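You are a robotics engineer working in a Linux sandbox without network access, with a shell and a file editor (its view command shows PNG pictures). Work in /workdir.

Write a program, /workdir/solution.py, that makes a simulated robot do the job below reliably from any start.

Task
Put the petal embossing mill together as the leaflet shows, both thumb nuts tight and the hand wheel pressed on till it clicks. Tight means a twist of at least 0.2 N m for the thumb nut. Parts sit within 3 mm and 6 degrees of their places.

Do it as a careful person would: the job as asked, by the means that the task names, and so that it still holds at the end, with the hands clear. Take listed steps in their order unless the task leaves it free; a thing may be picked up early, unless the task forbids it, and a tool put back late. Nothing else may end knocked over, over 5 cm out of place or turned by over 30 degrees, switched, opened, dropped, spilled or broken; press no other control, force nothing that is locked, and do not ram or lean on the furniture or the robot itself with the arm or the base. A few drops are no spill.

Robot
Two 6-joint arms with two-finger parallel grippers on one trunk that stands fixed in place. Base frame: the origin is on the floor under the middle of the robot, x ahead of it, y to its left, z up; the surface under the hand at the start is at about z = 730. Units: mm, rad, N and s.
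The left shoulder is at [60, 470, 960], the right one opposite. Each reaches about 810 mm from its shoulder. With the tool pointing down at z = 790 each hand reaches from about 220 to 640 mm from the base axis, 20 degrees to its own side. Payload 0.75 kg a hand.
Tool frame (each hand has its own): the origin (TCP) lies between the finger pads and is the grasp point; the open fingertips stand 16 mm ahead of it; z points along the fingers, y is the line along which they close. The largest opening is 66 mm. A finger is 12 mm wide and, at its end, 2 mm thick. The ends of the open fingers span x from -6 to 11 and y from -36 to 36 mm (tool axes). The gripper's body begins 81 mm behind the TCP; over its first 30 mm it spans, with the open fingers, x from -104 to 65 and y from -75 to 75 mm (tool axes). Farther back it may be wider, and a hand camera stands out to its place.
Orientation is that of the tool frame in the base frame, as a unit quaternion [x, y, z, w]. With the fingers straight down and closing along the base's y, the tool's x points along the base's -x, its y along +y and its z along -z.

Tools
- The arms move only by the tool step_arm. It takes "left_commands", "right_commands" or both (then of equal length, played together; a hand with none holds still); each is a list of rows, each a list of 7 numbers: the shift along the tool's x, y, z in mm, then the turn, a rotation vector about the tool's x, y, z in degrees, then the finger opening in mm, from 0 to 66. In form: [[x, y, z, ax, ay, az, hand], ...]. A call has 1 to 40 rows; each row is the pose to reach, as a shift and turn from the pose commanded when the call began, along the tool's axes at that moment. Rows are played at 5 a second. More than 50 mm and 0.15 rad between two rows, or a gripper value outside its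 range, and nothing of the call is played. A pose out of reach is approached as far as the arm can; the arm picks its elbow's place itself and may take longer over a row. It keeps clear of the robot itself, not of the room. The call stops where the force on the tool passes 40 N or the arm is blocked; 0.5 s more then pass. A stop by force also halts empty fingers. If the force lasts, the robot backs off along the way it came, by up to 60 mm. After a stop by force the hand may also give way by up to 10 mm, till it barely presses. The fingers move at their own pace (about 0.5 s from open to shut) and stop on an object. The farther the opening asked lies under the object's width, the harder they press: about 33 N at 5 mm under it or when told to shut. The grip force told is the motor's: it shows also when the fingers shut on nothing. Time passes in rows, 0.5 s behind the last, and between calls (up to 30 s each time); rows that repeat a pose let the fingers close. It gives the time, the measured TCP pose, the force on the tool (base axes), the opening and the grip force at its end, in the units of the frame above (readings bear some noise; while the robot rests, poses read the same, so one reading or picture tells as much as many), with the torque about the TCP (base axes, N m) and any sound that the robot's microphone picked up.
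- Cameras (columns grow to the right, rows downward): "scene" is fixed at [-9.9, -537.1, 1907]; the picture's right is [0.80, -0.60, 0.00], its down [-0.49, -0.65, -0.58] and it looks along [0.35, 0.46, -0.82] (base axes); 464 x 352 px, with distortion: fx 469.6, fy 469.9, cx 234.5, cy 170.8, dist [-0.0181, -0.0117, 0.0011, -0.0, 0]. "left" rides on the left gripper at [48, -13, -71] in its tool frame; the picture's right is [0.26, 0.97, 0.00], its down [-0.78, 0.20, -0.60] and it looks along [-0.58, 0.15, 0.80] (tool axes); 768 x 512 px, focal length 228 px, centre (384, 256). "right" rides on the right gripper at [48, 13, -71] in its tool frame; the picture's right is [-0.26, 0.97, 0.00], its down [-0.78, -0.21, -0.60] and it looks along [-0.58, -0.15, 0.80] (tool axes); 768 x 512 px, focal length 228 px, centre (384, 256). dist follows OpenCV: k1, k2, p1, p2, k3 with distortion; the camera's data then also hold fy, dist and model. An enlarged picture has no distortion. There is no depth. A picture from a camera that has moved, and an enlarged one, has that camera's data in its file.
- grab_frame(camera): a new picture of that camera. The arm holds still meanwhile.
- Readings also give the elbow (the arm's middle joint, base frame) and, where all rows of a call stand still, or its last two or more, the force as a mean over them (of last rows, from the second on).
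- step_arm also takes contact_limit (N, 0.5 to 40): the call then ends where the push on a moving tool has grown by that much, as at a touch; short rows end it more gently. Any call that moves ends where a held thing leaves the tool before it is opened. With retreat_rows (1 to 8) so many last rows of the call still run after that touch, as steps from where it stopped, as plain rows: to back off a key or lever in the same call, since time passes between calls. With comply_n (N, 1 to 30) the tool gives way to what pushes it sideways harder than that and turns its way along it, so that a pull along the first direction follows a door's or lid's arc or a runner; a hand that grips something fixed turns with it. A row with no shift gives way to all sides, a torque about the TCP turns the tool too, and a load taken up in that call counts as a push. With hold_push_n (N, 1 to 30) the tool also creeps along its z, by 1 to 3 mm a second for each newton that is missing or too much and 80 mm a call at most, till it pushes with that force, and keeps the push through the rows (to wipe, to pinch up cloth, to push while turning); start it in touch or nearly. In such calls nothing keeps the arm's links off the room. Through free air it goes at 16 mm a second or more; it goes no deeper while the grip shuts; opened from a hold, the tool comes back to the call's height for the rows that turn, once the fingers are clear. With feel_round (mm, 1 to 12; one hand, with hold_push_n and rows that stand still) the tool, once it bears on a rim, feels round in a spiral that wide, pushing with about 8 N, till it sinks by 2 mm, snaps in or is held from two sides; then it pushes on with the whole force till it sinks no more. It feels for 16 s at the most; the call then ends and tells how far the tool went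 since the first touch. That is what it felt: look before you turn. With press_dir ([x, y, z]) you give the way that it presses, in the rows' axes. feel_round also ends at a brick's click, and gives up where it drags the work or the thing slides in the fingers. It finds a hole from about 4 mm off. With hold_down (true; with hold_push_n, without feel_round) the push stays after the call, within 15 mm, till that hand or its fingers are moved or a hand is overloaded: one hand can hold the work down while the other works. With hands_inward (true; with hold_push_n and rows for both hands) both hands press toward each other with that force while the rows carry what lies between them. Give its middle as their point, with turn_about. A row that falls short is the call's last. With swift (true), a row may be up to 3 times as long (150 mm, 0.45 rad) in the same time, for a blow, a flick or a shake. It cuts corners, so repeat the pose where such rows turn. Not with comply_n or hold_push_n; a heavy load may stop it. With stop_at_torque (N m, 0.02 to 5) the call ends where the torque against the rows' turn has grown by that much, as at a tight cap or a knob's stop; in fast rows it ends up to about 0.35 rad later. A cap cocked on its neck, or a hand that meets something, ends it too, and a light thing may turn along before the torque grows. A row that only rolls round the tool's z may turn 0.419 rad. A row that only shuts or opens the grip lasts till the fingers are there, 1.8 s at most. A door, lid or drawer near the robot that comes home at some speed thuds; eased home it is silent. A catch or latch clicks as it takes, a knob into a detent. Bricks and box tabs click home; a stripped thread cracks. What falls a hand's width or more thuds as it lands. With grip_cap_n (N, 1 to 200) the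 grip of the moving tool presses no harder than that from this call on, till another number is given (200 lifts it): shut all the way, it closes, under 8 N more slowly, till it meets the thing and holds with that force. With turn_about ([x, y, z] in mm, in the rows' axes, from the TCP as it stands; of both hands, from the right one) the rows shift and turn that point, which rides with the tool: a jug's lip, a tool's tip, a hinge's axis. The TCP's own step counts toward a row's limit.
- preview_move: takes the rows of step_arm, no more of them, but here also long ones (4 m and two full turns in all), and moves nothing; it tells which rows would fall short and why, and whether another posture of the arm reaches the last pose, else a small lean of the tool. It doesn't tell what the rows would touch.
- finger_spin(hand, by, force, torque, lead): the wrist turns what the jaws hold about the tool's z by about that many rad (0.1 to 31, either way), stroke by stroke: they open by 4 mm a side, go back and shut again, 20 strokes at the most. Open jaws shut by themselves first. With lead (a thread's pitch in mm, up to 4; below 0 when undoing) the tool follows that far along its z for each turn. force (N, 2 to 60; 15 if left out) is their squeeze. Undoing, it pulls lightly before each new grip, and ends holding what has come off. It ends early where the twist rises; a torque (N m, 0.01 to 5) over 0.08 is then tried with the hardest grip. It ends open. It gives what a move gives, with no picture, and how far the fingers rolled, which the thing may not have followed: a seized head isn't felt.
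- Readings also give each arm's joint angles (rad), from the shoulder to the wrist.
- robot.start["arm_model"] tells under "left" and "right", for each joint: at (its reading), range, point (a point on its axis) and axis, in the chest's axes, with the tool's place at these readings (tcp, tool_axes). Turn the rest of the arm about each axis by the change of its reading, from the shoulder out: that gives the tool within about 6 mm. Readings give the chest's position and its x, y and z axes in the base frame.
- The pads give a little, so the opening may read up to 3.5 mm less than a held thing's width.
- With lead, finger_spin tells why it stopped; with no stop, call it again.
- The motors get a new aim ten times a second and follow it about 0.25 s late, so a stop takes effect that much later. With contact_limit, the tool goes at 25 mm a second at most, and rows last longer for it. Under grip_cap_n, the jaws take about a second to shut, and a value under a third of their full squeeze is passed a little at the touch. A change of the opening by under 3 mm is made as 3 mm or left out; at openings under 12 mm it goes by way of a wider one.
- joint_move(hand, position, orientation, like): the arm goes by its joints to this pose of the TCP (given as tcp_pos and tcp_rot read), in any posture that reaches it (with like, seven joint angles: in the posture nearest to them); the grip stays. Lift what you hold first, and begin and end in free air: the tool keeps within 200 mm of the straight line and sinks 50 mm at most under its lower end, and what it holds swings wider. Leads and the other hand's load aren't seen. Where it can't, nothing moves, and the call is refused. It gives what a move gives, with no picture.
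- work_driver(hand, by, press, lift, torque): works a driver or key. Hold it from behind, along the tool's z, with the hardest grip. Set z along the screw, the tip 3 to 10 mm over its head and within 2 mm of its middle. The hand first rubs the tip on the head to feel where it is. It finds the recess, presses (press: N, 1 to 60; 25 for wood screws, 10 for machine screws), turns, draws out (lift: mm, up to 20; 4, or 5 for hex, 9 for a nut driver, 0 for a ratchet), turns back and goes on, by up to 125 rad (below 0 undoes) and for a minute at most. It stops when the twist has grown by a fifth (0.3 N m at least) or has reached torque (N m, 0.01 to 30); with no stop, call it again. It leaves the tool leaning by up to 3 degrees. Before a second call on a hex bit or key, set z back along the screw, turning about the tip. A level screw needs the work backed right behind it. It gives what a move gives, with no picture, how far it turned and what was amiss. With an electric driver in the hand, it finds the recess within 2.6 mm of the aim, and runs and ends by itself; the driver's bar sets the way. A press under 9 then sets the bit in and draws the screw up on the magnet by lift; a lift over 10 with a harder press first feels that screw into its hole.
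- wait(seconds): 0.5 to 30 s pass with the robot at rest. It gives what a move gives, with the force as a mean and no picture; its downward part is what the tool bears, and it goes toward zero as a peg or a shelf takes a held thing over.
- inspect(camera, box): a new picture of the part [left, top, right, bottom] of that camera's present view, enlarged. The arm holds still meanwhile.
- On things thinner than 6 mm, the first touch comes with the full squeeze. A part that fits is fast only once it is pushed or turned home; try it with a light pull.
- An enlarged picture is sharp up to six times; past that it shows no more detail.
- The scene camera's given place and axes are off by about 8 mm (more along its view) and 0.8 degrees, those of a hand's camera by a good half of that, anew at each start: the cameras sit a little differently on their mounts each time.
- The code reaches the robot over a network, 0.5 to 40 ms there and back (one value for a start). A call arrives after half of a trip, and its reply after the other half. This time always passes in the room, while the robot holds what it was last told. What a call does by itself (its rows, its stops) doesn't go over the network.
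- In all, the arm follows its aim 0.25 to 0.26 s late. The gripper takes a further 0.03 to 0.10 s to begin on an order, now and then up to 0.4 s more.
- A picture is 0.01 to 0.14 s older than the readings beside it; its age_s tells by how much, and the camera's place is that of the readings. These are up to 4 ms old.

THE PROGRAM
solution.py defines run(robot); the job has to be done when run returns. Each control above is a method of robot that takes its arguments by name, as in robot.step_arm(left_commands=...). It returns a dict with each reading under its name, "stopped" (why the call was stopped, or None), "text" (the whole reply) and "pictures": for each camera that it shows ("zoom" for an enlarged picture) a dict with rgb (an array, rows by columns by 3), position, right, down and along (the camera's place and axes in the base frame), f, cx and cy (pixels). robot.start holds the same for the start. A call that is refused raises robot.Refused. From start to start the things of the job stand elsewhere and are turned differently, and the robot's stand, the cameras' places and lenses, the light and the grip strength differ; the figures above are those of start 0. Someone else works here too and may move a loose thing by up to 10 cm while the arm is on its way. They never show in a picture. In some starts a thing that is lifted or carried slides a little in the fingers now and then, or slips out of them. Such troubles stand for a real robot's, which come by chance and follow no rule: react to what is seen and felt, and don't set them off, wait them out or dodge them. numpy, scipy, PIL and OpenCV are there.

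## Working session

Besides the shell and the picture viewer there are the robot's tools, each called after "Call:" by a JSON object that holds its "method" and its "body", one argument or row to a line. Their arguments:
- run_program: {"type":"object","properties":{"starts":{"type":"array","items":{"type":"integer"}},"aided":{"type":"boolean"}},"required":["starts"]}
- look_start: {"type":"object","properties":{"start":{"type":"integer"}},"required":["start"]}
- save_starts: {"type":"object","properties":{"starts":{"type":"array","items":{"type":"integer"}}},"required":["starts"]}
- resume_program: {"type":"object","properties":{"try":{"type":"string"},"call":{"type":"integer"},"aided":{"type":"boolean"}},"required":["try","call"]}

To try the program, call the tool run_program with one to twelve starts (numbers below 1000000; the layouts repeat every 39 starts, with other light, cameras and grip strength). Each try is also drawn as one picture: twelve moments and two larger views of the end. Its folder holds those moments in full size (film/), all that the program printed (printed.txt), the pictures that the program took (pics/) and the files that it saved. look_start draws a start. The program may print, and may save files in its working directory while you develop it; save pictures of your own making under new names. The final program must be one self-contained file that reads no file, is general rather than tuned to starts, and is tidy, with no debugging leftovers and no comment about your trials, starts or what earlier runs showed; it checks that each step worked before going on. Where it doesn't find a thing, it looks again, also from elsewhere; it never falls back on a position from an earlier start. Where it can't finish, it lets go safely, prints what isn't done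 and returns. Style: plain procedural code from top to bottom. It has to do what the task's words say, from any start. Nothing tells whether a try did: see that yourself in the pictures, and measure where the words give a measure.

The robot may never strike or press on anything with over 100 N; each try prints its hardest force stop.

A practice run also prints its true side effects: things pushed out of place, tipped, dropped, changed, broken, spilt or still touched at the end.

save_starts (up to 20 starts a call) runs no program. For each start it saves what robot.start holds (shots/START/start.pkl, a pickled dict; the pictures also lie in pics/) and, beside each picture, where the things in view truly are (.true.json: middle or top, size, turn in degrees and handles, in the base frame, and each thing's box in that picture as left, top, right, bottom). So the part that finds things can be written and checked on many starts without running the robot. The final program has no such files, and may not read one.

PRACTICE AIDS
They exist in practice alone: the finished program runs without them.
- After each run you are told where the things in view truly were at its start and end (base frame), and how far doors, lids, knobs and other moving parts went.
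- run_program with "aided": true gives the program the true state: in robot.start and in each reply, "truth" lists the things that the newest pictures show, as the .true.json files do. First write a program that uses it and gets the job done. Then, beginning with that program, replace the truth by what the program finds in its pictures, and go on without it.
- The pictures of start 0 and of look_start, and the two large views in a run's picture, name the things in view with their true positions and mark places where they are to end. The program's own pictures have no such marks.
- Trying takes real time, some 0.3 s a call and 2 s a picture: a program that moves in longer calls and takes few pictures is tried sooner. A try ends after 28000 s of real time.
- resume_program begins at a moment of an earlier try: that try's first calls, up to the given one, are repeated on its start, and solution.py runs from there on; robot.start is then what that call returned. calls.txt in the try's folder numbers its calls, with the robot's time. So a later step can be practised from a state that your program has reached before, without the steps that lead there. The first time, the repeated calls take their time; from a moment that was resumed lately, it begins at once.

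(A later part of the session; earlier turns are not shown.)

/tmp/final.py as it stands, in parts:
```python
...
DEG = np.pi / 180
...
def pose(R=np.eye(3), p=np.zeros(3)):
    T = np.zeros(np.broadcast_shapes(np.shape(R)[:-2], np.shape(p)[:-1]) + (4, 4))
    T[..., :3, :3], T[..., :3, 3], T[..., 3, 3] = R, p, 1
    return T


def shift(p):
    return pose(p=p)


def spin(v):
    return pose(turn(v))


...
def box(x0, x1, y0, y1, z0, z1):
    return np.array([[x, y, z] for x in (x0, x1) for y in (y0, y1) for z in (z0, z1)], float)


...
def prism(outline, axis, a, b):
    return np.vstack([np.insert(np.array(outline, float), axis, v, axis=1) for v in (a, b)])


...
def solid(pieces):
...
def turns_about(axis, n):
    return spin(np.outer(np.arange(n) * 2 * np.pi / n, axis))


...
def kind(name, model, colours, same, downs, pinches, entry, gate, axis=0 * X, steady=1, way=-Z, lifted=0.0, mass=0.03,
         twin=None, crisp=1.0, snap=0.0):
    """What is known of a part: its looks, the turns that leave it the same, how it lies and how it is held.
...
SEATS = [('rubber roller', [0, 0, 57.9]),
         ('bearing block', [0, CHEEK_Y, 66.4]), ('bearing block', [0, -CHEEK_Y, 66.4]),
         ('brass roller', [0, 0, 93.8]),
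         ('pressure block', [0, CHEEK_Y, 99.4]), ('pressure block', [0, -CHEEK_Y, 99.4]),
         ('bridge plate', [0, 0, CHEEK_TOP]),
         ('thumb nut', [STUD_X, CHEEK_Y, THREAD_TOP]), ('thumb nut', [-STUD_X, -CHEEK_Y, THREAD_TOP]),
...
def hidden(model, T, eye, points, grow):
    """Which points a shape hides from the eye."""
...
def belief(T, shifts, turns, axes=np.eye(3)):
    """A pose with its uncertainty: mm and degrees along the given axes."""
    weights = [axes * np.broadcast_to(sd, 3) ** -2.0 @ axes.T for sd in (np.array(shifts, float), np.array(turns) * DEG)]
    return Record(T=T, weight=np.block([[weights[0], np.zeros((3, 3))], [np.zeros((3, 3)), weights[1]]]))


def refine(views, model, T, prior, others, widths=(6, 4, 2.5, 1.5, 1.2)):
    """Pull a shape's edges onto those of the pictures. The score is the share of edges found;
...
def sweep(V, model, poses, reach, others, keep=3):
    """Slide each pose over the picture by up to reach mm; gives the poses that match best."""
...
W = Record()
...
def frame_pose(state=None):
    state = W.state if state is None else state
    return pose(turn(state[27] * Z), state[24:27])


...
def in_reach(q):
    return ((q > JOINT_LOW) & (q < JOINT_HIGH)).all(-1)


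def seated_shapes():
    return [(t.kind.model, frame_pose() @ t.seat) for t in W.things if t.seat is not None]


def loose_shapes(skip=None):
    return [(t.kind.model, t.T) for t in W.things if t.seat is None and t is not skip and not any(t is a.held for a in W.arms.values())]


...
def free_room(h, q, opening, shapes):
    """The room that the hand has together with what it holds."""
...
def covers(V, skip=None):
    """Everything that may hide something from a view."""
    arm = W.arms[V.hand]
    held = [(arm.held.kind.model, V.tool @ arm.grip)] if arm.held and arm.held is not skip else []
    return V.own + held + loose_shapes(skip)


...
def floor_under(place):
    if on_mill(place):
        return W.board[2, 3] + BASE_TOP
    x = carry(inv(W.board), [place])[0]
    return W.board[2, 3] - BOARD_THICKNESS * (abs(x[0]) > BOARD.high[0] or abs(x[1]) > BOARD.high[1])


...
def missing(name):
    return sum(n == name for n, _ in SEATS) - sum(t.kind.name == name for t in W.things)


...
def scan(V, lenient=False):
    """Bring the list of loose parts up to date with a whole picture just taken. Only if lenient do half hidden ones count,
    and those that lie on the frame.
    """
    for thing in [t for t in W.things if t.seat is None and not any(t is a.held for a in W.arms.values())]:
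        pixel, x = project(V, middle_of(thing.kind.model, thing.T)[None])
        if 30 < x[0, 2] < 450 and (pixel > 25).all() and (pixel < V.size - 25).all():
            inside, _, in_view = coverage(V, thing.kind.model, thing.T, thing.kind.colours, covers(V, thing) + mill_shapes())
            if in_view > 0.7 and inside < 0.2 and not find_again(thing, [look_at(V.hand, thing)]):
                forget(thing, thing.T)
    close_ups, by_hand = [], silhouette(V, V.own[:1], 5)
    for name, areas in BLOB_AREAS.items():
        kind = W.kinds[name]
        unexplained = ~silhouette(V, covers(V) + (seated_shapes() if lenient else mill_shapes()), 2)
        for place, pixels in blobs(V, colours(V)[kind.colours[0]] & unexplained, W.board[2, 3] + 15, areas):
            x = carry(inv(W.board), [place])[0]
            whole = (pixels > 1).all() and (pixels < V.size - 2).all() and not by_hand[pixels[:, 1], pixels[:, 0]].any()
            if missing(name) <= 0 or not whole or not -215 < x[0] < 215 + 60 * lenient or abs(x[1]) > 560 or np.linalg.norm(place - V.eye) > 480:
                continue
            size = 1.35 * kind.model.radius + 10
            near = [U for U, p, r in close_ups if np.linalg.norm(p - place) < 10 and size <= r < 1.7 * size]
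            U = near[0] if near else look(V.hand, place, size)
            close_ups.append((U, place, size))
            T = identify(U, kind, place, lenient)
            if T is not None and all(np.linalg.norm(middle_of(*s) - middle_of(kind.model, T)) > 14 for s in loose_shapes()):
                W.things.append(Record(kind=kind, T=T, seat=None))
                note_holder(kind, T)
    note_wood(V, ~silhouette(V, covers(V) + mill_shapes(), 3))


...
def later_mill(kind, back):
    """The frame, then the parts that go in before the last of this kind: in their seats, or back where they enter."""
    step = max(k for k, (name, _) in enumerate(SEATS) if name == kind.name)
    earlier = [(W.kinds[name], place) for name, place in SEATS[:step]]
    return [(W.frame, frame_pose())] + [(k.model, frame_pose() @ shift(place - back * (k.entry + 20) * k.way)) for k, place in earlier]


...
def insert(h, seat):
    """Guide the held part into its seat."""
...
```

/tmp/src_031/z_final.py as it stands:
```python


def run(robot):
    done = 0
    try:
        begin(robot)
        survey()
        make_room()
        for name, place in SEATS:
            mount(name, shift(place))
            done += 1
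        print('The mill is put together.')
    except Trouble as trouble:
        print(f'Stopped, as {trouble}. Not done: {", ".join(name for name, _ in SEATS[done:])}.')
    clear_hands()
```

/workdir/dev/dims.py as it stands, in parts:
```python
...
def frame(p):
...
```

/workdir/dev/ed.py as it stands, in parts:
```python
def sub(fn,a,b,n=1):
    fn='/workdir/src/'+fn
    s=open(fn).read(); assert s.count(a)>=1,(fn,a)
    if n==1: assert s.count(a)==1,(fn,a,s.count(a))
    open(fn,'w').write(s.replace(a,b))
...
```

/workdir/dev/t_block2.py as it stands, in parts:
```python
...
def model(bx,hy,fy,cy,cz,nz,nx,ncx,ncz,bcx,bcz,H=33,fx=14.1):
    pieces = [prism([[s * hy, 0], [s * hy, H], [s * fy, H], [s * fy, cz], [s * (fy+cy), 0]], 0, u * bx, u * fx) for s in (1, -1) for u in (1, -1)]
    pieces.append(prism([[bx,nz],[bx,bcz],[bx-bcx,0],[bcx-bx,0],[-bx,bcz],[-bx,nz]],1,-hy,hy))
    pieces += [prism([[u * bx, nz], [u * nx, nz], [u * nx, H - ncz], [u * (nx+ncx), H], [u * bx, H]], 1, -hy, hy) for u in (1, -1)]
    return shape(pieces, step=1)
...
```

```bash
cd /workdir; sed -n 1720,2114p /tmp/final.py
```

```text
def rake(thing):
    """Fetch a part that the fingers cannot get at with the bridge plate, if that is still loose. Gives whether it was tried."""
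    plate = next((t for t in W.things if t.kind.name == 'bridge plate' and t.seat is None and t is not thing), None)
    ways = plate and shoves(thing, plate.kind.model)
    value = shove_value(plate.kind, ways) if ways else np.inf
    if not np.isfinite(value).any():
        return False
    for _ in range(3):
        h = take(plate, value)
        if h and shove(h, thing, ways):
            put_down(h)
            search([thing.kind.name], [W.lost_at])
            break
        if h:
            put_down(h, value)
    return True


def clear_round(thing):
    """Lay the nearest neighbour of a part elsewhere. Gives whether there was one to be had."""
    neighbours = [t for t in W.things if t.seat is None and t is not thing and np.linalg.norm(gap(t.T, thing.T)[:3]) < 150]
    for other in sorted(neighbours, key=lambda t: np.linalg.norm(gap(t.T, thing.T)[:3])):
        choice = plan_pick(other, np.zeros((2, len(other.kind.grasps))))
        if choice:
            put_down(pick(other, choice))
            return True
    return False


def take(thing, value):
    """Take a part in a grasp that leads on. Gives the hand, or None if the part was hemmed in and only room was made."""
    choice = plan_pick(thing, value)
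    if choice:
        return pick(thing, choice)
    choice = rough_pick(thing)
    if choice is None or choice.cost > 5:
        there = see_again(thing)
        if there and (rake(thing) or clear_round(thing)):
            return None
        choice = there and rough_pick(thing)
    if not choice:
        forget(thing, thing.T)
        raise Trouble(f'there is no way to take the {thing.kind.name}')
    return put_down(pick(thing, choice), value)


# ---------------------------------------------------------------- fitting parts in

def see_mill(h, seat, size):
    """Look at a seat, close up and whole. Gives the views and the frame's pose in them."""
    views = [look(h, seat, size), look(h)]
    F = sight_frame(views[::-1])
    if F is None and find_frame(views[1]):
        F = sight_frame([place_view(V) for V in views[::-1]])
    return views, F


def share_in_view(h, q):
    """How much of the frame the held part would leave in view in a posture."""
    arm = W.arms[h]
    V = place_view(Record(hand=h, q=q, f=arm.focal, c=np.array([384, 256]), size=np.array([768, 512]), gripper=gripper(arm.opening, 1)))
    return len(visible(V, W.frame, frame_pose(), covers(V) + seated_shapes(), 9999)) / len(W.frame.at)


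def peek(h):
    """Step aside to see the frame past the held part, and come back."""
    arm, here = W.arms[h], tool_pose(h)
    shifts = np.vstack([ring(r, z, 8) for r, z in ((50, 10), (90, 25))])
    turns = np.vstack([ring(0.3, z, 4) for z in (-0.5, 0, 0.5)])
    q = joints_for(h, pose(turn(turns) @ here[:3, :3], here[:3, 3] + shifts[:, None]).reshape(-1, 4, 4))
    q = q[(strain(q) < 2) & (np.abs(q - arm.q).max(1) < 1.2)]
    q = q[free_room(h, q, arm.opening, obstacles() + W.leaflet) > 12]
    worth = np.array([share_in_view(h, p) for p in q]) - 0.02 * strain(q) - 0.02 * np.abs(q - arm.q).sum(1)
    for i in np.argsort(-worth)[:12:4]:
        travel(h, q[i])
        if see_mill(h, frame_pose()[:3, 3] + 80 * Z, 100)[1] is not None:
            return travel(h, joints_for(h, here))
    raise Trouble('the frame is not to be seen')


def aim(h, seat):
    """The tool pose that has the held part in its seat, by new pictures, and whether they show more than a sliver of the frame."""
    arm = W.arms[h]
    model = arm.held.kind.model
    here, there = middle_of(model, tool_pose(h) @ arm.grip), middle_of(model, frame_pose() @ seat)
    views, F = see_mill(h, 0.7 * here + 0.3 * there, 1.3 * model.radius + 0.4 * np.linalg.norm(here - there) + 8)
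    seen = F is not None
    if not seen:
        F = refine(views, W.frame, frame_pose(), belief(frame_pose(), 0.4, 0.15), covers(views[0]) + seated_shapes(), (3, 2, 1.2)).T
    measure_grip(h, views)
    T = F @ seat @ inv(arm.grip)
    if not held_fast(h) or np.linalg.norm(gap(tool_pose(h), T)[3:]) > 15 * DEG:
        raise Trouble(f'the {arm.held.kind.name} has shifted in the fingers')
    return T, seen


def bring(h, seat):
    """Carry the held part before its seat, and gives the seat as this grasp meets it. None if the grasp does not suit."""
    kind = W.arms[h].held.kind
    found = seat_options(kind, seat, present_grasp(h), [h])
    if not len(found.cost) or not held_fast(h):
        return None
    rise = -(kind.entry + 20) * frame_pose()[:3, :3] @ kind.way
    choice = subset(found, np.argmin(found.cost + crowding(found, rise, 7, loose_shapes(), -50)))
    travel(h, joints_for(h, shift(rise) @ choice.T))
    return seat @ kind.same[choice.same]


def press_home(h, way):
    """Push the held part along way, harder and harder, until it clicks. Gives whether it did.

    Shoulder and elbow are left to their friction, which bears the push and would else swamp the force reading.
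    """
    arm = W.arms[h]
    light, levers = arm.q + lead(h, arm.q, 0.7 * arm.way), lever_arms(h, arm.q)
    round_waist = unit(levers[:, 0])
    for force in range(4, 46, 3):
        if clicked():
            break
        check_stop(h, command(h, light + SOFTNESS * [1, 0, 0.17, 1, 1, 1] * (levers.T @ way) * force / 1000))
        if -arm.force @ round_waist / (way @ round_waist) > FIRMEST_PUSH:
            break
    anchor(h)
    doubt_frame()
    return clicked()


def clicked():
    return 'snap' in W.heard or 'click' in W.heard


def short_of(h, T, way):
    return gap(tool_pose(h), T)[:3] @ way


def coax(h, T, way, short, firm):
    """Bear on a part that is held up on its way to T and urge it to every side in turn.

    Gives T, if firm moved to where the part has found its guide, or None if it stays stuck.
    """
    enough, found = max(short_of(h, T, way) - 3, short), None
    for k in range(12 if short_of(h, T, way) > short + 2 else 4):
        side = (k > 0) * (1.2 + 0.15 * k) * turn(2.4 * k * way) @ unit(np.cross(way, X))
        bear(h, shift(side - short_of(h, T, way) * way) @ T, (5 if firm else 3.5) * way + firm * side, way + side / 2)
        if short_of(h, T, way) < enough:
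            T = found = shift(0.7 * firm * np.cross(way, np.cross(gap(T, tool_pose(h))[:3], way))) @ T
            break
    bear(h, shift(-short_of(h, T, way) * way) @ T, 0 * way, way)
    return found


def work_in(h, T, way, short):
    """Take the tool along way until it is at most so short of T, or stuck. A part that goes in level tips easily, so it is spared."""
    firm = way[2] < -0.5
    for count in range(12):
        depth = short_of(h, T, way) + 3
        if firm:
            push(h, way, depth, careful=2 * (count == 0))
        else:
            push(h, way, depth - short, 2.0, int((depth - short) / SHORT_STAGE))
        if short_of(h, T, way) >= short:
            T = coax(h, T, way, short, firm)
        if T is None or short_of(h, T, way) < short:
            break


def insert(h, seat):
    """Guide the held part into its seat."""
    kind, W.heard = W.arms[h].held.kind, ''
    T, seen = aim(h, seat)
    if not seen:
        peek(h)
        T = aim(h, seat)[0]
    way = frame_pose()[:3, :3] @ kind.way
    outside = shift(-(kind.entry + 15) * way) @ T
    try:
        arrive(h, shift(-(kind.entry + 6) * way) @ T, way, 1.2)
        if kind.entry > kind.gate + 5:
            glide(h, shift(-(kind.gate + 4) * way) @ T, 7)
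        for attempt in range(2):
            T = aim(h, seat)[0]
            arrive(h, shift(-kind.gate * way) @ T, way, 0.55)
            work_in(h, T, way, 1.5 + kind.snap)
            left = short_of(h, aim(h, seat)[0], way)
            if left < 2.5 + kind.snap and (not kind.snap or press_home(h, way)):
                return
            glide(h, shift(-(kind.gate + 2 - left) * way) @ tool_pose(h), 5)
        raise Trouble(f'the {kind.name} does not go in')
    except Trouble:
        glide(h, shift(short_of(h, outside, way) * way) @ tool_pose(h), 6)
        raise


def check_seat(h, thing, seat):
    """See whether a part just let go lies in its seat. If it does not seem to, look once more from elsewhere, and all round the seat."""
    kind = thing.kind
    for again in (False, True):
        if again:
            h = go_and_see(middle_of(kind.model, thing.T), 190, [(h, W.arms[h].q)], [h, W.arms[h].other])
        views, F = see_mill(h, middle_of(kind.model, thing.T), 1.3 * kind.model.radius + 15)
        T = (frame_pose() if F is None else F) @ seat
        others, centre = covers(views[0], thing) + mill_shapes(), middle_of(kind.model, T)
        starts = [T] + sweep(views[0], kind.model, [T], 6, others, 2)
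        fits = [fit_part(views, kind, U, belief(U, 2.5, 3), others) for U in starts]
        if again and max(f.score for f in fits) < 0.55:
            tilts = np.vstack([ring(a * DEG, 0, 8) for a in (0.1, 20, 40)])
            askew = [nudge(T, np.r_[0, 0, z, tilt], centre) for tilt in tilts for z in (-12, 8)]
            more = [fit_part(views, kind, U, belief(U, 6, 8), others) for U in sweep(views[0], kind.model, askew, 25, others, 8)]
            fits += [f for f in more if f.score > 0.6]
        fit = max(fits, key=lambda f: f.evidence + 0.1 * abs(f.evidence) * (f is fits[0]))
        miss = gap(T @ shift(kind.model.centre), fit.T @ shift(kind.model.centre))
        miss[3:] -= T[:3, :3] @ kind.axis * (miss[3:] @ T[:3, :3] @ kind.axis)
        thing.T = fit.T
        if fit.score > 0.4 and np.linalg.norm(miss[:3]) < 3 + kind.snap / 2 and np.linalg.norm(miss[3:]) < 6 * DEG:
            return True
    return False


def back_out(h):
    """Move a hand that is caught a little way, so that it and its part rub against as little as may be."""
    arm, here, shapes = W.arms[h], tool_pose(h), obstacles()
    if free_room(h, arm.q[None], arm.opening, shapes)[0] < 1:
        skin = np.vstack([hand_skin(arm.opening)[0]] + ([carry(arm.grip, arm.held.kind.model.skin)] if arm.held else []))
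        shifts = np.vstack([ring(30, 0, 12), ring(21, 21, 8), [30 * Z]])
        points = carry(here, skin) + shifts[:, None, None] * np.array([0.2, 0.5, 1])[:, None, None]
        room = clearance(points.reshape(-1, 1, 3), 0, shapes, 3.0).reshape(len(shifts), -1).mean(1)
        goals = shift(shifts) @ here
        glide(h, goals[np.argmax(room + in_reach(joints_for(h, goals)))], 5)


def recover():
    """After a trouble: a hand that has lost its part opens, and the part is to be looked for. A hand that is caught backs out."""
    doubt_frame()
    for h, arm in W.arms.items():
        if arm.held and take_in(W.robot.wait(seconds=0.5)) and has_slipped(arm):
            forget(arm.held, tool_pose(h) @ arm.grip)
            arm.held, arm.fingers = None, WIDE_OPEN
        try:
            back_out(h)
        except Trouble:
            continue


def choose(name, seat):
    """The loose part of this kind that is stuck in the seat, else the one that lies most to the seat's side."""
    if missing(name) > 0:
        search([name], [] if W.lost_at is None else [W.lost_at])
    loose = [t for t in W.things if t.kind.name == name and t.seat is None]
    if not loose:
        raise Trouble(f'no {name} is to be found')
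    return max(loose, key=lambda t: (np.linalg.norm(gap(frame_pose() @ seat, t.T)[:3]) < 45, t.T[1, 3] * seat[1, 3]))


def put_in(name, seat):
    """One go at bringing a part to its seat. Gives the part, or None if it was only laid down for a better grasp."""
    value = seat_value(W.kinds[name], seat)
    h = holding() or take(choose(name, seat), value)
    if h is None:
        return None
    if W.arms[h].held.kind.name != name:
        return put_down(h)
    thing, as_held = W.arms[h].held, bring(h, seat)
    if as_held is None:
        return put_down(h, value)
    insert(h, as_held)
    let_go(h, 7)
    if not check_seat(h, thing, as_held):
        raise Trouble(f'the {name} does not sit right')
    return thing


# ---------------------------------------------------------------- screwing a nut down

TWIST, SLIP_TWIST, MOST_TURNS = 0.33, 0.28, 9.5


def see_nut(h, thing):
    """Where the nut sits on its stud, as this hand's camera sees it."""
    V = look_at(h, thing)
    others, upright = covers(V, thing) + mill_shapes(), shift(thing.T[:3, 3])
    fit = fit_part([V], thing.kind, upright, belief(upright, 3, 0.5), others, (14, 9, 6, 4, 2.5, 1.5, 1.2))
    if fit.score < 0.5:
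        fit = best_match(V, thing.kind, [upright], 12, others)
    if fit.score < 0.45:
        raise Trouble('the thumb nut is not to be seen on its stud')
    thing.T = fit.T
    return fit.T[:3, 3]


def stroke(h, centre, angle):
    """Grip the nut and turn it, bearing down a little. Gives how far it went and whether it resisted."""
    arm = W.arms[h]
    set_fingers(h, 0)
    if abs(arm.opening - arm.width + 1.5) > 3:
        raise Trouble('the fingers missed the thumb nut')
    start = tool_pose(h)
    poses = arc(start, centre, angle)
    poses[:, 2, 3] -= np.minimum(0.5 * np.arange(len(poses)), 1.5)
    reply = drive(h, joints_for(h, poses[1:]), stop_at_torque=TWIST)
    done = rotvec(inv(poses[len(poses) // 2]) @ tool_pose(h)) @ start[2, :3] + angle * (len(poses) // 2) / (len(poses) - 1)
    twist = np.dot(reply[h + '_wrist_torque'], tool_pose(h)[:3, 2]) / tool_pose(h)[2, 2]
    return done, twist > SLIP_TWIST or bool(reply['stopped'])


def tighten(thing, seat):
    """Screw a nut down stroke by stroke, until it sits on the bridge and resists twice running."""
    h, hold, angle = plan_strokes(thing.kind, seat)
    arm, turned, resisted = W.arms[h], 0.0, 0
    arm.width, arm.fingers = thing.kind.widths[0], thing.kind.widths[0] + 13
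    travel(h, joints_for(h, shift(thing.T[:3, 3]) @ hold @ shift(-BACK_OFF * Z)))
    glide(h, shift(see_nut(h, thing)) @ hold @ shift(-12 * Z), 8)
    try:
        while resisted < 2 and -turned < 2 * np.pi * MOST_TURNS:
            centre = see_nut(h, thing)
            miss = gap(tool_pose(h), shift(centre) @ hold)
            if np.linalg.norm(miss[:3]) > 2:
                arrive(h, shift(centre) @ hold, hold[:3, 2], 1.2)
            done, hard = stroke(h, centre, angle)
            turned, resisted = turned + done, (resisted + 1) * hard
            set_fingers(h, arm.width + 13)
            if resisted < 2:
                drive(h, joints_for(h, arc(shift(centre) @ hold, centre, done)[::-1]))
    finally:
        doubt_frame()
        let_go(h, 13)
    lowered = shift((BRIDGE_TOP - THREAD_TOP) * Z) @ seat
    if resisted < 2 or not check_seat(h, thing, lowered):
        raise Trouble('the thumb nut does not come tight')
    return lowered


# ---------------------------------------------------------------- the job

def make_room():
    """Before the mill grows, bring the parts that it would hem in out into the open, the easiest first."""
    for _ in range(ATTEMPTS):
        hemmed_in = [t for t in W.things if not t.kind.lifted and late_pick(t, t.T, []) is None]
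        if holding() or not hemmed_in:
            break
        thing = min(hemmed_in, key=lambda t: (rough_pick(t) or Record(cost=np.inf)).cost)
        value, W.relays = seat_value(thing.kind, shift(dict(SEATS)[thing.kind.name])), 0
        try:
            h = take(thing, value)
            if h:
                put_down(h, value)
        except Trouble:
            recover()


def mount(name, seat):
    """Put one part in its seat, trying again after a trouble."""
    thing, troubles, W.relays = None, 0, 0
    for _ in range(3 * ATTEMPTS):
        try:
            thing = thing or put_in(name, seat)
            if thing:
                thing.seat = tighten(thing, seat) if name == 'thumb nut' else seat
                return
        except Trouble:
            troubles += 1
            if troubles == ATTEMPTS:
                raise
            recover()
    raise Trouble(f'no grasp brings the {name} to its place')


def clear_hands():
    """Lay down what is still held, at worst on the spot, and take both hands away from the work."""
    for h in sorted(SIDE, key=lambda h: W.arms[h].held is None):
        for attempt in range(6):
            try:
                if W.arms[h].held and attempt < 2:
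                    put_down(h)
                if W.arms[h].held:
                    set_down(h, 250 if attempt < 4 else 1)
                travel(h, home(h), alone=False)
                break
            except Trouble:
                recover()


def run(robot):
    done = 0
    begin(robot)
    try:
        survey()
        make_room()
        for name, place in SEATS:
            mount(name, shift(place))
            done += 1
        print('The mill is put together.')
    except Trouble as trouble:
        print(f'Stopped, as {trouble}. Not done: {", ".join(name for name, _ in SEATS[done:])}.')
    finally:
        clear_hands()
```

```bash
cd /workdir; awk 'length > 130 {print FILENAME": "FNR": "length}' src/[a-h]_*.py src/z_final.py | head -40; cat src/z_test2.py; cat src/y_debug.py; cat /tmp/all0.txt /tmp/all1.txt
```

```text
src/a_geom.py: 151: 138
src/b_models.py: 94: 132
src/b_models.py: 232: 158
src/b_models.py: 239: 133
src/c_vision.py: 64: 136
src/c_vision.py: 167: 131
src/c_vision.py: 171: 132
src/d_motion.py: 43: 136
src/d_motion.py: 107: 138
src/d_motion.py: 163: 133
src/d_motion.py: 194: 131
src/d_motion.py: 276: 131
src/e_world.py: 107: 146
src/e_world.py: 140: 140
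src/e_world.py: 156: 137
src/e_world.py: 180: 138
src/e_world.py: 257: 143
src/e_world.py: 290: 141
src/e_world.py: 335: 145
src/f_plan.py: 21: 137
src/f_plan.py: 95: 135
src/f_plan.py: 146: 133
src/f_plan.py: 182: 135
src/f_plan.py: 195: 136
src/f_plan.py: 212: 136
src/f_plan.py: 271: 157
src/g_steps.py: 26: 178
src/g_steps.py: 89: 161
src/g_steps.py: 143: 133
src/g_steps.py: 150: 159
src/g_steps.py: 217: 136
src/g_steps.py: 239: 131
src/g_steps.py: 246: 132
src/g_steps.py: 281: 147
src/g_steps.py: 306: 134
src/g_steps.py: 315: 134
src/g_steps.py: 358: 137
src/g_steps.py: 376: 170
src/h_finish.py: 35: 225
src/h_finish.py: 50: 140


def run(robot):
    try:
        first = resumed(robot)
        if first is None:
            begin(robot)
            survey()
            take_in(robot.wait(seconds=0.5)); checkpoint(0)
        if not first:
            make_room()
        if first == 9: doubt_frame()
        for k, (name, place) in list(enumerate(SEATS))[first or 0:LAST]:
            log('=====', k, name)
            mount(name, shift(place))
            take_in(robot.wait(seconds=0.5)); checkpoint(k + 1)
        print('DONE')
    except Trouble as t:
        log('GAVE UP', t); print('GAVE UP', t)
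    finally:
        dump(); pickle.dump(DRIVES, open('drives.pkl', 'wb'))
    clear_hands()
LAST = 11


import pickle, time, os
LOG, SHOWN, KEPT, T0, VERBOSE = [], [], [], time.time(), 0
def log(*a, level=0):
    np.set_printoptions(precision=2, suppress=True, linewidth=200)
    s = ' '.join(f'{x:.2f}' if isinstance(x, (float, np.floating)) else str(x) for x in a)
    t = getattr(W, 'reply', {}).get('time_s', 0)
    with open('log.txt', 'a') as f: f.write(f'[{t:6.1f} {time.time()-T0:5.0f}] {s}\n')
def keep(V):
    V.n = len(KEPT); KEPT.append(dict(n=V.n, hand=V.hand, q=V.q, f=V.f, c=V.c, opening=W.arms[V.hand].opening, state=W.state.copy(), tint=V.tint, t=W.reply.get('time_s')))
FITS = []
def show(V, model, T, others, text):
    FITS.append((getattr(V, 'n', -1), text, T if T is not None else [U for m, U in model], V.camera))
    im = (255 * (V.rgb[:, :, ::-1] / 255.) ** 0.75).astype(np.uint8).copy()
    for m, U, col in [(model, T, (0, 255, 255))] if not isinstance(model, list) else [(m, U, c) for (m, U), c in zip(model, [(0, 255, 255), (255, 0, 255), (0, 255, 0)])]:
        oth = [o for o in others if o[0] is not m or np.abs(o[1] - U).max() > 10]
        for p in project(V, carry(U, m.at[visible(V, m, U, oth, 700)]))[0]:
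            cv2.circle(im, tuple(np.round(p * 16).astype(int)), 14, col, -1, cv2.LINE_AA, 4)
    cv2.putText(im, f'{len(SHOWN)} v{getattr(V,"n",-1)} {text}', (5, 28), 0, 0.9, (0, 0, 0), 5); cv2.putText(im, f'{len(SHOWN)} v{getattr(V,"n",-1)} {text}', (5, 28), 0, 0.9, (0, 255, 255), 2)
    cv2.imwrite(f'show_{len(SHOWN):03d}.jpg', im, [1, 80]); SHOWN.append(text); log(f'  show {len(SHOWN)-1} v{getattr(V,"n",-1)}', text)
def dump(name='state.pkl'):
    d = {k: v for k, v in vars(W).items() if k not in ('robot', 'reply')}
    pickle.dump(dict(W=d, kept=KEPT, fits=FITS), open(name, 'wb'))
DRIVES = []
def note_drive(h, learn):
    a = W.arms[h]
    DRIVES.append(dict(h=h, learn=learn, way=a.way.copy(), aim=a.aim, goal=a.goal, q=a.q.copy(), mass=a.held.kind.mass if a.held else 0, force=a.force, t=W.reply['time_s']))
def checkpoint(k):
    log('CHECKPOINT', k, 'time', W.reply['time_s'])
    dump(f'state_{k}.pkl'); pickle.dump(DRIVES, open('drives.pkl', 'wb'))
def restore(robot, fn):
    d = pickle.load(open(fn, 'rb'))['W']
    vars(W).update(d); W.robot, W.frame, W.kinds = robot, frame_shape(), part_kinds()
    for t in W.things: t.kind = W.kinds[t.kind.name]
    W.heard, W.relays = '', 0
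    take_in(robot.wait(seconds=0.5))
def resumed(robot):
    """Restores the checkpoint named in /workdir/dev/resume.txt if this is a resumed try; gives the next step."""
    if robot.start['time_s'] < 1: return None
    import glob, re
    for run in open('/workdir/dev/resume.txt').read().split():
        for m in re.finditer(r'CHECKPOINT (\d+) time ([\d.]+)', open(f'/workdir/runs/{run}/log.txt').read()):
            if abs(float(m[2]) - robot.start['time_s']) < 0.06:
                restore(robot, f'/workdir/runs/{run}/state_{m[1]}.pkl'); log('resumed', run, m[1])
                return int(m[1])
    raise RuntimeError(f'no checkpoint at {robot.start["time_s"]}')
def truth_log(h):
    if 'truth' in W.robot.start:
        r = W.robot.inspect(camera=h, box=[234, 156, 534, 356])
        log('   truth', [(t['name'][:5], t['centre'], t.get('yaw'), t.get('tilt')) for t in r.get('truth', []) if t['name'] in ('thumb nut', 'mill frame', 'hand wheel', 'rubber roller') and t['centre'][2] > 780])
def hear(reply):
    odd = [l for l in reply.get('text', '').split('\n') if any(w in l.lower() for w in ('heard',))]
    if odd: log('SOUND', odd, repr(reply.get('heard')))
0 20s room:ROUGHr,down 1r 3r
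1 26s room: 2r 3r 5r 10r
2 55s room:ROUGHr,down,ROUGHl,down 4r
3 23s room:ROUGHr,down
4 55s room:ROUGHl,down 4r 5r
5 61s room:pl,SHOVE,down
6 20s room:
7 19s room:
8 41s room:ROUGHr,down
9 20s room:
10 31s room:pr,down 2:pr,down,pr,down,pr 5r
11 26s room: 2r 3r 5r 7r
12 23s room:
13 17s room: 2r 5r
14 24s room:ROUGHl,down 5:pr,down,pr,down,pr
0 22s room:ROUGHr,down 1r 2r 3r
1 28s room: 2r 3r 10r
2 63s room:moved,ROUGHl,down,ROUGHl,down
3 23s room:ROUGHr,down
4 59s room:moved 4:pl,down,pl,down,pl 5r
5 62s room:pl,SHOVE,down
6 23s room: 1r
7 23s room:
8 41s room:ROUGHr,down
9 28s room: 4:moved,ROUGHl,down,pl
10 45s room:moved 2:pr,down,pr,down,pr
11 26s room: 2r 3r 5r 7r
12 25s room:
```

```bash
cd /workdir; awk 'length > 130 && !/#D$/ {print FILENAME":"FNR": "$0}' src/[a-h]_*.py src/z_final.py; cat dev/ed.py
```

```text
src/a_geom.py:151:     masses = [(0.8, (base + elbow) / 2, 2), (0.9, (elbow + wrist) / 2, 3), (1.0, wrist + 80 * T[..., :3, 2], 6), (load, T[..., :3, 3], 6)]
src/b_models.py:94:     pieces.append(prism([[u * x, z] for u in (1, -1) for x, z in ((8.3, 0), (9.55, 1.4), (9.55, notch or height))], 1, -9.55, 9.55))
src/b_models.py:232:              + [pinch for s in (1, -1) for pinch in (([0, 7.5 * s, 23], X, 28.2, 0.8), ([0, 7 * s, 16.5], Z, 33, 1.5))], 50, 53, steady=3, twin=[0, 0, 16.5]),
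src/b_models.py:239:              [([0, y, z], X, 56, (y / 18) ** 2 + cost) for y in (0, -15, 15, -32, 32) for z, cost in ((4.5, 0), (7.5, 2), (9.3, 5))],
src/c_vision.py:64:     profile = sum(cv2.remap(V.smooth, g.astype(np.float32), None, cv2.INTER_LINEAR, borderMode=cv2.BORDER_REPLICATE) for g in grids) / 3
src/c_vision.py:167:         gold |= (glare > 0) & (np.bincount(glare[gold], minlength=n) > 2 * np.sqrt(np.bincount(glare.ravel(), minlength=n)))[glare]
src/c_vision.py:171:             wood=(blue < -0.42) & (red > 0.03) & (red < 0.45) & ~gold, board=(blue > -0.13) & (np.abs(red) < 0.15) & (light > -0.8))
src/d_motion.py:43:     return [(t.kind.model, t.T) for t in W.things if t.seat is None and t is not skip and not any(t is a.held for a in W.arms.values())]
src/d_motion.py:107:         arm.opening, arm.force, arm.torque = reply[h + '_opening'], np.array(reply[h + '_ft_force']), np.array(reply[h + '_wrist_torque'])
src/d_motion.py:163:     arm.trim = np.clip(arm.trim + learn * np.clip(miss, -0.6 * DEG, 0.6 * DEG) * np.array([way > 0, way < 0]), -0.9 * DEG, 0.9 * DEG)
src/d_motion.py:194:     steps = np.max([np.linalg.norm(np.diff(T[:, :3, 3], axis=0), axis=1), 270 * turns, 200 * np.abs(np.diff(q, axis=0)).max(1)], 0)
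src/d_motion.py:276:     paths = [np.vstack([np.linspace(p, q, int(np.abs(q - p).max() / 0.03) + 1, endpoint=False) for p, q in zip(w, w[1:])] + [goal])
src/e_world.py:107:         fits += [refine(views, W.frame, T, belief(T, 20, 5), others, (12, 8, 5, 3, 2, 1.2)) for T in sweep(V, W.frame, guesses, reach, others, 5)]
src/e_world.py:140:         fits = [refine([V], W.frame, T, belief(T, 20, 5), others, (12, 8, 5, 3, 2, 1.2)) for T in sweep(V, W.frame, guesses, 45, others, 6)]
src/e_world.py:156:     return np.where(in_reach(q), 0.5 * (limits ** 2).sum(-1) + stretch ** 2 + 0.1 * np.abs(q[..., 3]) + 0.05 * np.abs(q[..., 5]), np.inf)
src/e_world.py:180:         if not any(hidden(m, T, eyes[i], target[None], 8)[0] for m, T in screens) and free_room(h, q[i:i + 1], WIDE_OPEN, shapes)[0] > 24:
src/e_world.py:257:     lying = shift(np.r_[place[:2], floor_under(place) + kind.lifted / 2]) @ turns_about(Z, int(16 + 0.55 * model.radius))[:, None] @ kind.rests
src/e_world.py:290:         W.holders.append((solid([box(-half[0], half[0], -half[1], half[1], 0, top)]), pose(turn(yaw * Z), np.r_[centre[:2], W.board[2, 3]])))
src/e_world.py:335:             if missing(name) <= 0 or not whole or not -215 < x[0] < 215 + 60 * lenient or abs(x[1]) > 560 or np.linalg.norm(place - V.eye) > 480:
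src/f_plan.py:21:     tips = (np.c_[up[:, 0], -np.abs(up[:, 1]), up[:, 2]] @ finger_slice(15.5, -40).T).min(1) - np.abs(up[:, 1]) * (widths[grasp] / 2 + 5)
src/f_plan.py:95:     return [(W.frame, frame_pose())] + [(k.model, frame_pose() @ shift(place - back * (k.entry + 20) * k.way)) for k, place in earlier]
src/f_plan.py:146:     """A grasp that comes askew or off centre, so that the closing fingers drag the part into a proper one. None if there is none."""
src/f_plan.py:182:     """The best proper grasp on a part at T once its turn has come. None if the mill then hems it in, or if it is in the way before."""
src/f_plan.py:195:     return spin(np.outer(skew, Z)) @ shift(np.c_[aside, -front, -z.min(1)]) @ T, 3 * lean ** 2 + 0.04 * np.abs(aside) + 3 * np.abs(skew)
src/f_plan.py:212:                 ends.append(Record(sites=sites[room >= 4], costs=costs[room >= 4] + then.cost + length / 80, offset=(length + 9) * way))
src/g_steps.py:217:     V = place_view(Record(hand=h, q=q, f=arm.focal, c=np.array([384, 256]), size=np.array([768, 512]), gripper=gripper(arm.opening, 1)))
src/g_steps.py:239:     """The tool pose that has the held part in its seat, by new pictures, and whether they show more than a sliver of the frame."""
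src/g_steps.py:246:         F = refine(views, W.frame, frame_pose(), belief(frame_pose(), 0.4, 0.15), covers(views[0]) + seated_shapes(), (3, 2, 1.2)).T
src/g_steps.py:315:     """Take the tool along way until it is at most so short of T, or stuck. A part that goes in level tips easily, so it is spared."""
src/g_steps.py:358:     """See whether a part just let go lies in its seat. If it does not seem to, look once more from elsewhere, and all round the seat."""
def sub(fn,a,b,n=1):
    fn='/workdir/src/'+fn
    s=open(fn).read(); assert s.count(a)>=1,(fn,a)
    if n==1: assert s.count(a)==1,(fn,a,s.count(a))
    open(fn,'w').write(s.replace(a,b))
def replace_def(fn,name,text):
    import re
    fn='/workdir/src/'+fn
    s=open(fn).read(); m=re.search(r'^def '+name+r'\(.*?(?=\n\n\n|\n*\Z)',s,re.S|re.M); assert m,(fn,name)
    open(fn,'w').write(s[:m.start()]+text.strip('\n')+s[m.end():])
```

```bash
cd /workdir; cp -r src /tmp/src_before; cat > /tmp/wrap.py <<'EOF'
import sys; sys.path.insert(0,'/workdir/dev')
from ed import sub
sub('a_geom.py', "(0.9, (elbow + wrist) / 2, 3), (1.0,", "(0.9, (elbow + wrist) / 2, 3),\n              (1.0,")
sub('b_models.py', "    pieces.append(prism([[u * x, z] for u in (1, -1) for x, z in ((8.3, 0), (9.55, 1.4), (9.55, notch or height))], 1, -9.55, 9.55))",
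 "    body = [[u * x, z] for u in (1, -1) for x, z in ((8.3, 0), (9.55, 1.4), (9.55, notch or height))]\n    pieces.append(prism(body, 1, -9.55, 9.55))")
sub('b_models.py', "Z, 33, 1.5))], 50, 53,", "Z, 33, 1.5))],\n             50, 53,")
sub('b_models.py', "(y / 18) ** 2 + cost) for y in (0, -15, 15, -32, 32) for z, cost in ((4.5, 0), (7.5, 2), (9.3, 5))],\n             19, 23,",
 "(y / 18) ** 2 + cost) for y in (0, -15, 15, -32, 32)\n              for z, cost in ((4.5, 0), (7.5, 2), (9.3, 5))], 19, 23,")
sub('c_vision.py', "borderMode=cv2.BORDER_REPLICATE) for g in grids) / 3", "borderMode=cv2.BORDER_REPLICATE)\n                  for g in grids) / 3")
sub('c_vision.py', "        gold |= (glare > 0) & (np.bincount(glare[gold], minlength=n) > 2 * np.sqrt(np.bincount(glare.ravel(), minlength=n)))[glare]",
 "        on_gold = np.bincount(glare[gold], minlength=n) > 2 * np.sqrt(np.bincount(glare.ravel(), minlength=n))\n        gold |= (glare > 0) & on_gold[glare]")
sub('c_vision.py', "& ~gold, board=", "& ~gold,\n            board=")
sub('d_motion.py', "for t in W.things if t.seat is None and t is not skip and not any(t is a.held for a in W.arms.values())]",
 "for t in loose_things() if t is not skip]")
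sub('d_motion.py', "def loose_shapes(", "def loose_things():\n    return [t for t in W.things if t.seat is None and not any(t is arm.held for arm in W.arms.values())]\n\n\ndef loose_shapes(")
sub('e_world.py', "[t for t in W.things if t.seat is None and not any(t is a.held for a in W.arms.values())]", "loose_things()")
sub('d_motion.py', "arm.opening, arm.force, arm.torque = reply[h + '_opening'], np.array(reply[h + '_ft_force']), np.array(reply[h + '_wrist_torque'])",
 "arm.opening, arm.force = reply[h + '_opening'], np.array(reply[h + '_ft_force'])")
sub('d_motion.py', "    arm.trim = np.clip(arm.trim + learn * np.clip(miss, -0.6 * DEG, 0.6 * DEG) * np.array([way > 0, way < 0]), -0.9 * DEG, 0.9 * DEG)",
 "    lesson = learn * np.clip(miss, -0.6 * DEG, 0.6 * DEG) * np.array([way > 0, way < 0])\n    arm.trim = np.clip(arm.trim + lesson, -0.9 * DEG, 0.9 * DEG)")
sub('d_motion.py', "    steps = np.max([np.linalg.norm(np.diff(T[:, :3, 3], axis=0), axis=1), 270 * turns,",
 "    shifts = np.linalg.norm(np.diff(T[:, :3, 3], axis=0), axis=1)\n    steps = np.max([shifts, 270 * turns,")
sub('d_motion.py', "endpoint=False) for p, q in zip(w, w[1:])] + [goal])\n             for w in ways]", "endpoint=False)\n                        for p, q in zip(w, w[1:])] + [goal]) for w in ways]")
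sub('e_world.py', "(12, 8, 5, 3, 2, 1.2)) for T in sweep(V, W.frame, guesses, reach", "(12, 8, 5, 3, 2, 1.2))\n                 for T in sweep(V, W.frame, guesses, reach")
sub('e_world.py', "(12, 8, 5, 3, 2, 1.2)) for T in sweep(V, W.frame, guesses, 45", "(12, 8, 5, 3, 2, 1.2))\n                for T in sweep(V, W.frame, guesses, 45")
sub('e_world.py', "    return np.where(in_reach(q), 0.5 * (limits ** 2).sum(-1) + stretch ** 2 + 0.1 * np.abs(q[..., 3]) + 0.05 * np.abs(q[..., 5]), np.inf)",
 "    cost = 0.5 * (limits ** 2).sum(-1) + stretch ** 2 + 0.1 * np.abs(q[..., 3]) + 0.05 * np.abs(q[..., 5])\n    return np.where(in_reach(q), cost, np.inf)")
sub('e_world.py', "        if not any(hidden(m, T, eyes[i], target[None], 8)[0] for m, T in screens) and free_room(",
 "        screened = any(hidden(m, T, eyes[i], target[None], 8)[0] for m, T in screens)\n        if not screened and free_room(")
sub('e_world.py', "    lying = shift(np.r_[place[:2], floor_under(place) + kind.lifted / 2]) @ turns_about(Z, int(16 + 0.55 * model.radius))[:, None] @ kind.rests\n    lying = lying.reshape(-1, 4, 4)",
 "    foot = shift(np.r_[place[:2], floor_under(place) + kind.lifted / 2])\n    lying = (foot @ turns_about(Z, int(16 + 0.55 * model.radius))[:, None] @ kind.rests).reshape(-1, 4, 4)")
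sub('e_world.py', "        W.holders.append((solid([box(-half[0], half[0], -half[1], half[1], 0, top)]), pose(",
 "        holder = solid([box(-half[0], half[0], -half[1], half[1], 0, top)])\n        W.holders.append((holder, pose(")
sub('e_world.py', "            if missing(name) <= 0 or not whole or not -215 < x[0] < 215 + 60 * lenient or abs(x[1]) > 560 or np.linalg.norm(place - V.eye) > 480:",
 "            within = -215 < x[0] < 215 + 60 * lenient and abs(x[1]) < 560 and np.linalg.norm(place - V.eye) < 480\n            if missing(name) <= 0 or not whole or not within:")
sub('f_plan.py', ".T).min(1) - np.abs(up[:, 1]) * (widths[grasp] / 2 + 5)", ".T).min(1)\n    tips -= np.abs(up[:, 1]) * (widths[grasp] / 2 + 5)")
sub('f_plan.py', """    earlier = [(W.kinds[name], place) for name, place in SEATS[:step]]
    return [(W.frame, frame_pose())] + [(k.model, frame_pose() @ shift(place - back * (k.entry + 20) * k.way)) for k, place in earlier]""",
"""    F, earlier = frame_pose(), [(W.kinds[name], place) for name, place in SEATS[:step]]
    return [(W.frame, F)] + [(k.model, F @ shift(place - back * (k.entry + 20) * k.way)) for k, place in earlier]""")
sub('f_plan.py', "so that the closing fingers drag the part into a proper one. None if there is none.", "so that the closing fingers drag the part into a proper one, or None.")
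sub('f_plan.py', "None if the mill then hems it in, or if it is in the way before.", "None if it is hemmed in then, or in the way before.")
sub('f_plan.py', "    return spin(np.outer(skew, Z)) @ shift(np.c_[aside, -front, -z.min(1)]) @ T, 3 * lean ** 2 + 0.04 * np.abs(aside) + 3 * np.abs(skew)",
 "    costs = 3 * lean ** 2 + 0.04 * np.abs(aside) + 3 * np.abs(skew)\n    return spin(np.outer(skew, Z)) @ shift(np.c_[aside, -front, -z.min(1)]) @ T, costs")
sub('f_plan.py', "then.cost + length / 80, offset=", "then.cost + length / 80,\n                                   offset=")
sub('g_steps.py', "size=np.array([768, 512]), gripper=", "size=np.array([768, 512]),\n                          gripper=")
sub('g_steps.py', "by new pictures, and whether they show more than a sliver of the frame.", "by new pictures, and whether they show the frame well.")
sub('g_steps.py', "        F = refine(views, W.frame, frame_pose(), belief(frame_pose(), 0.4, 0.15), covers(views[0]) + seated_shapes(), (3, 2, 1.2)).T",
 "        prior = belief(frame_pose(), 0.4, 0.15)\n        F = refine(views, W.frame, prior.T, prior, covers(views[0]) + seated_shapes(), (3, 2, 1.2)).T")
sub('g_steps.py', "or stuck. A part that goes in level tips easily, so it is spared.", "or stuck. A level way is gone more gently.")
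sub('g_steps.py', "If it does not seem to, look once more from elsewhere, and all round the seat.", "In doubt, look once more from elsewhere, and all round the seat.")
sub('g_steps.py', "Carry the held part before its seat, and gives the seat as this grasp meets it. None if the grasp does not suit.", "Carry the held part before its seat. Gives the seat as this grasp meets it, or None if the grasp does not suit.")
EOF
python3 /tmp/wrap.py; grep -n "\.torque" src/[a-h]_*.py src/y_debug.py; awk 'length > 130 && !/#D$/ {print FILENAME":"FNR": "$0}' src/[a-h]_*.py src/z_final.py; ./build_final.sh /tmp/final2.py; diff /tmp/final.py /tmp/final2.py | grep -c '^>' ; cat build.sh
```

```text
src/d_motion.py:151:        log('stopped', reply['stopped'], arm.force, arm.torque, arm.q) #D
src/h_finish.py:26:    log('  closed', arm.opening, arm.force, arm.torque) #D
2137 /tmp/final2.py
59
#!/bin/bash
# usage: build.sh z_file
cd /workdir/src; cat [a-h]_*.py y_debug.py $1 > ../solution.py; python -m py_compile ../solution.py && wc -l ../solution.py
```

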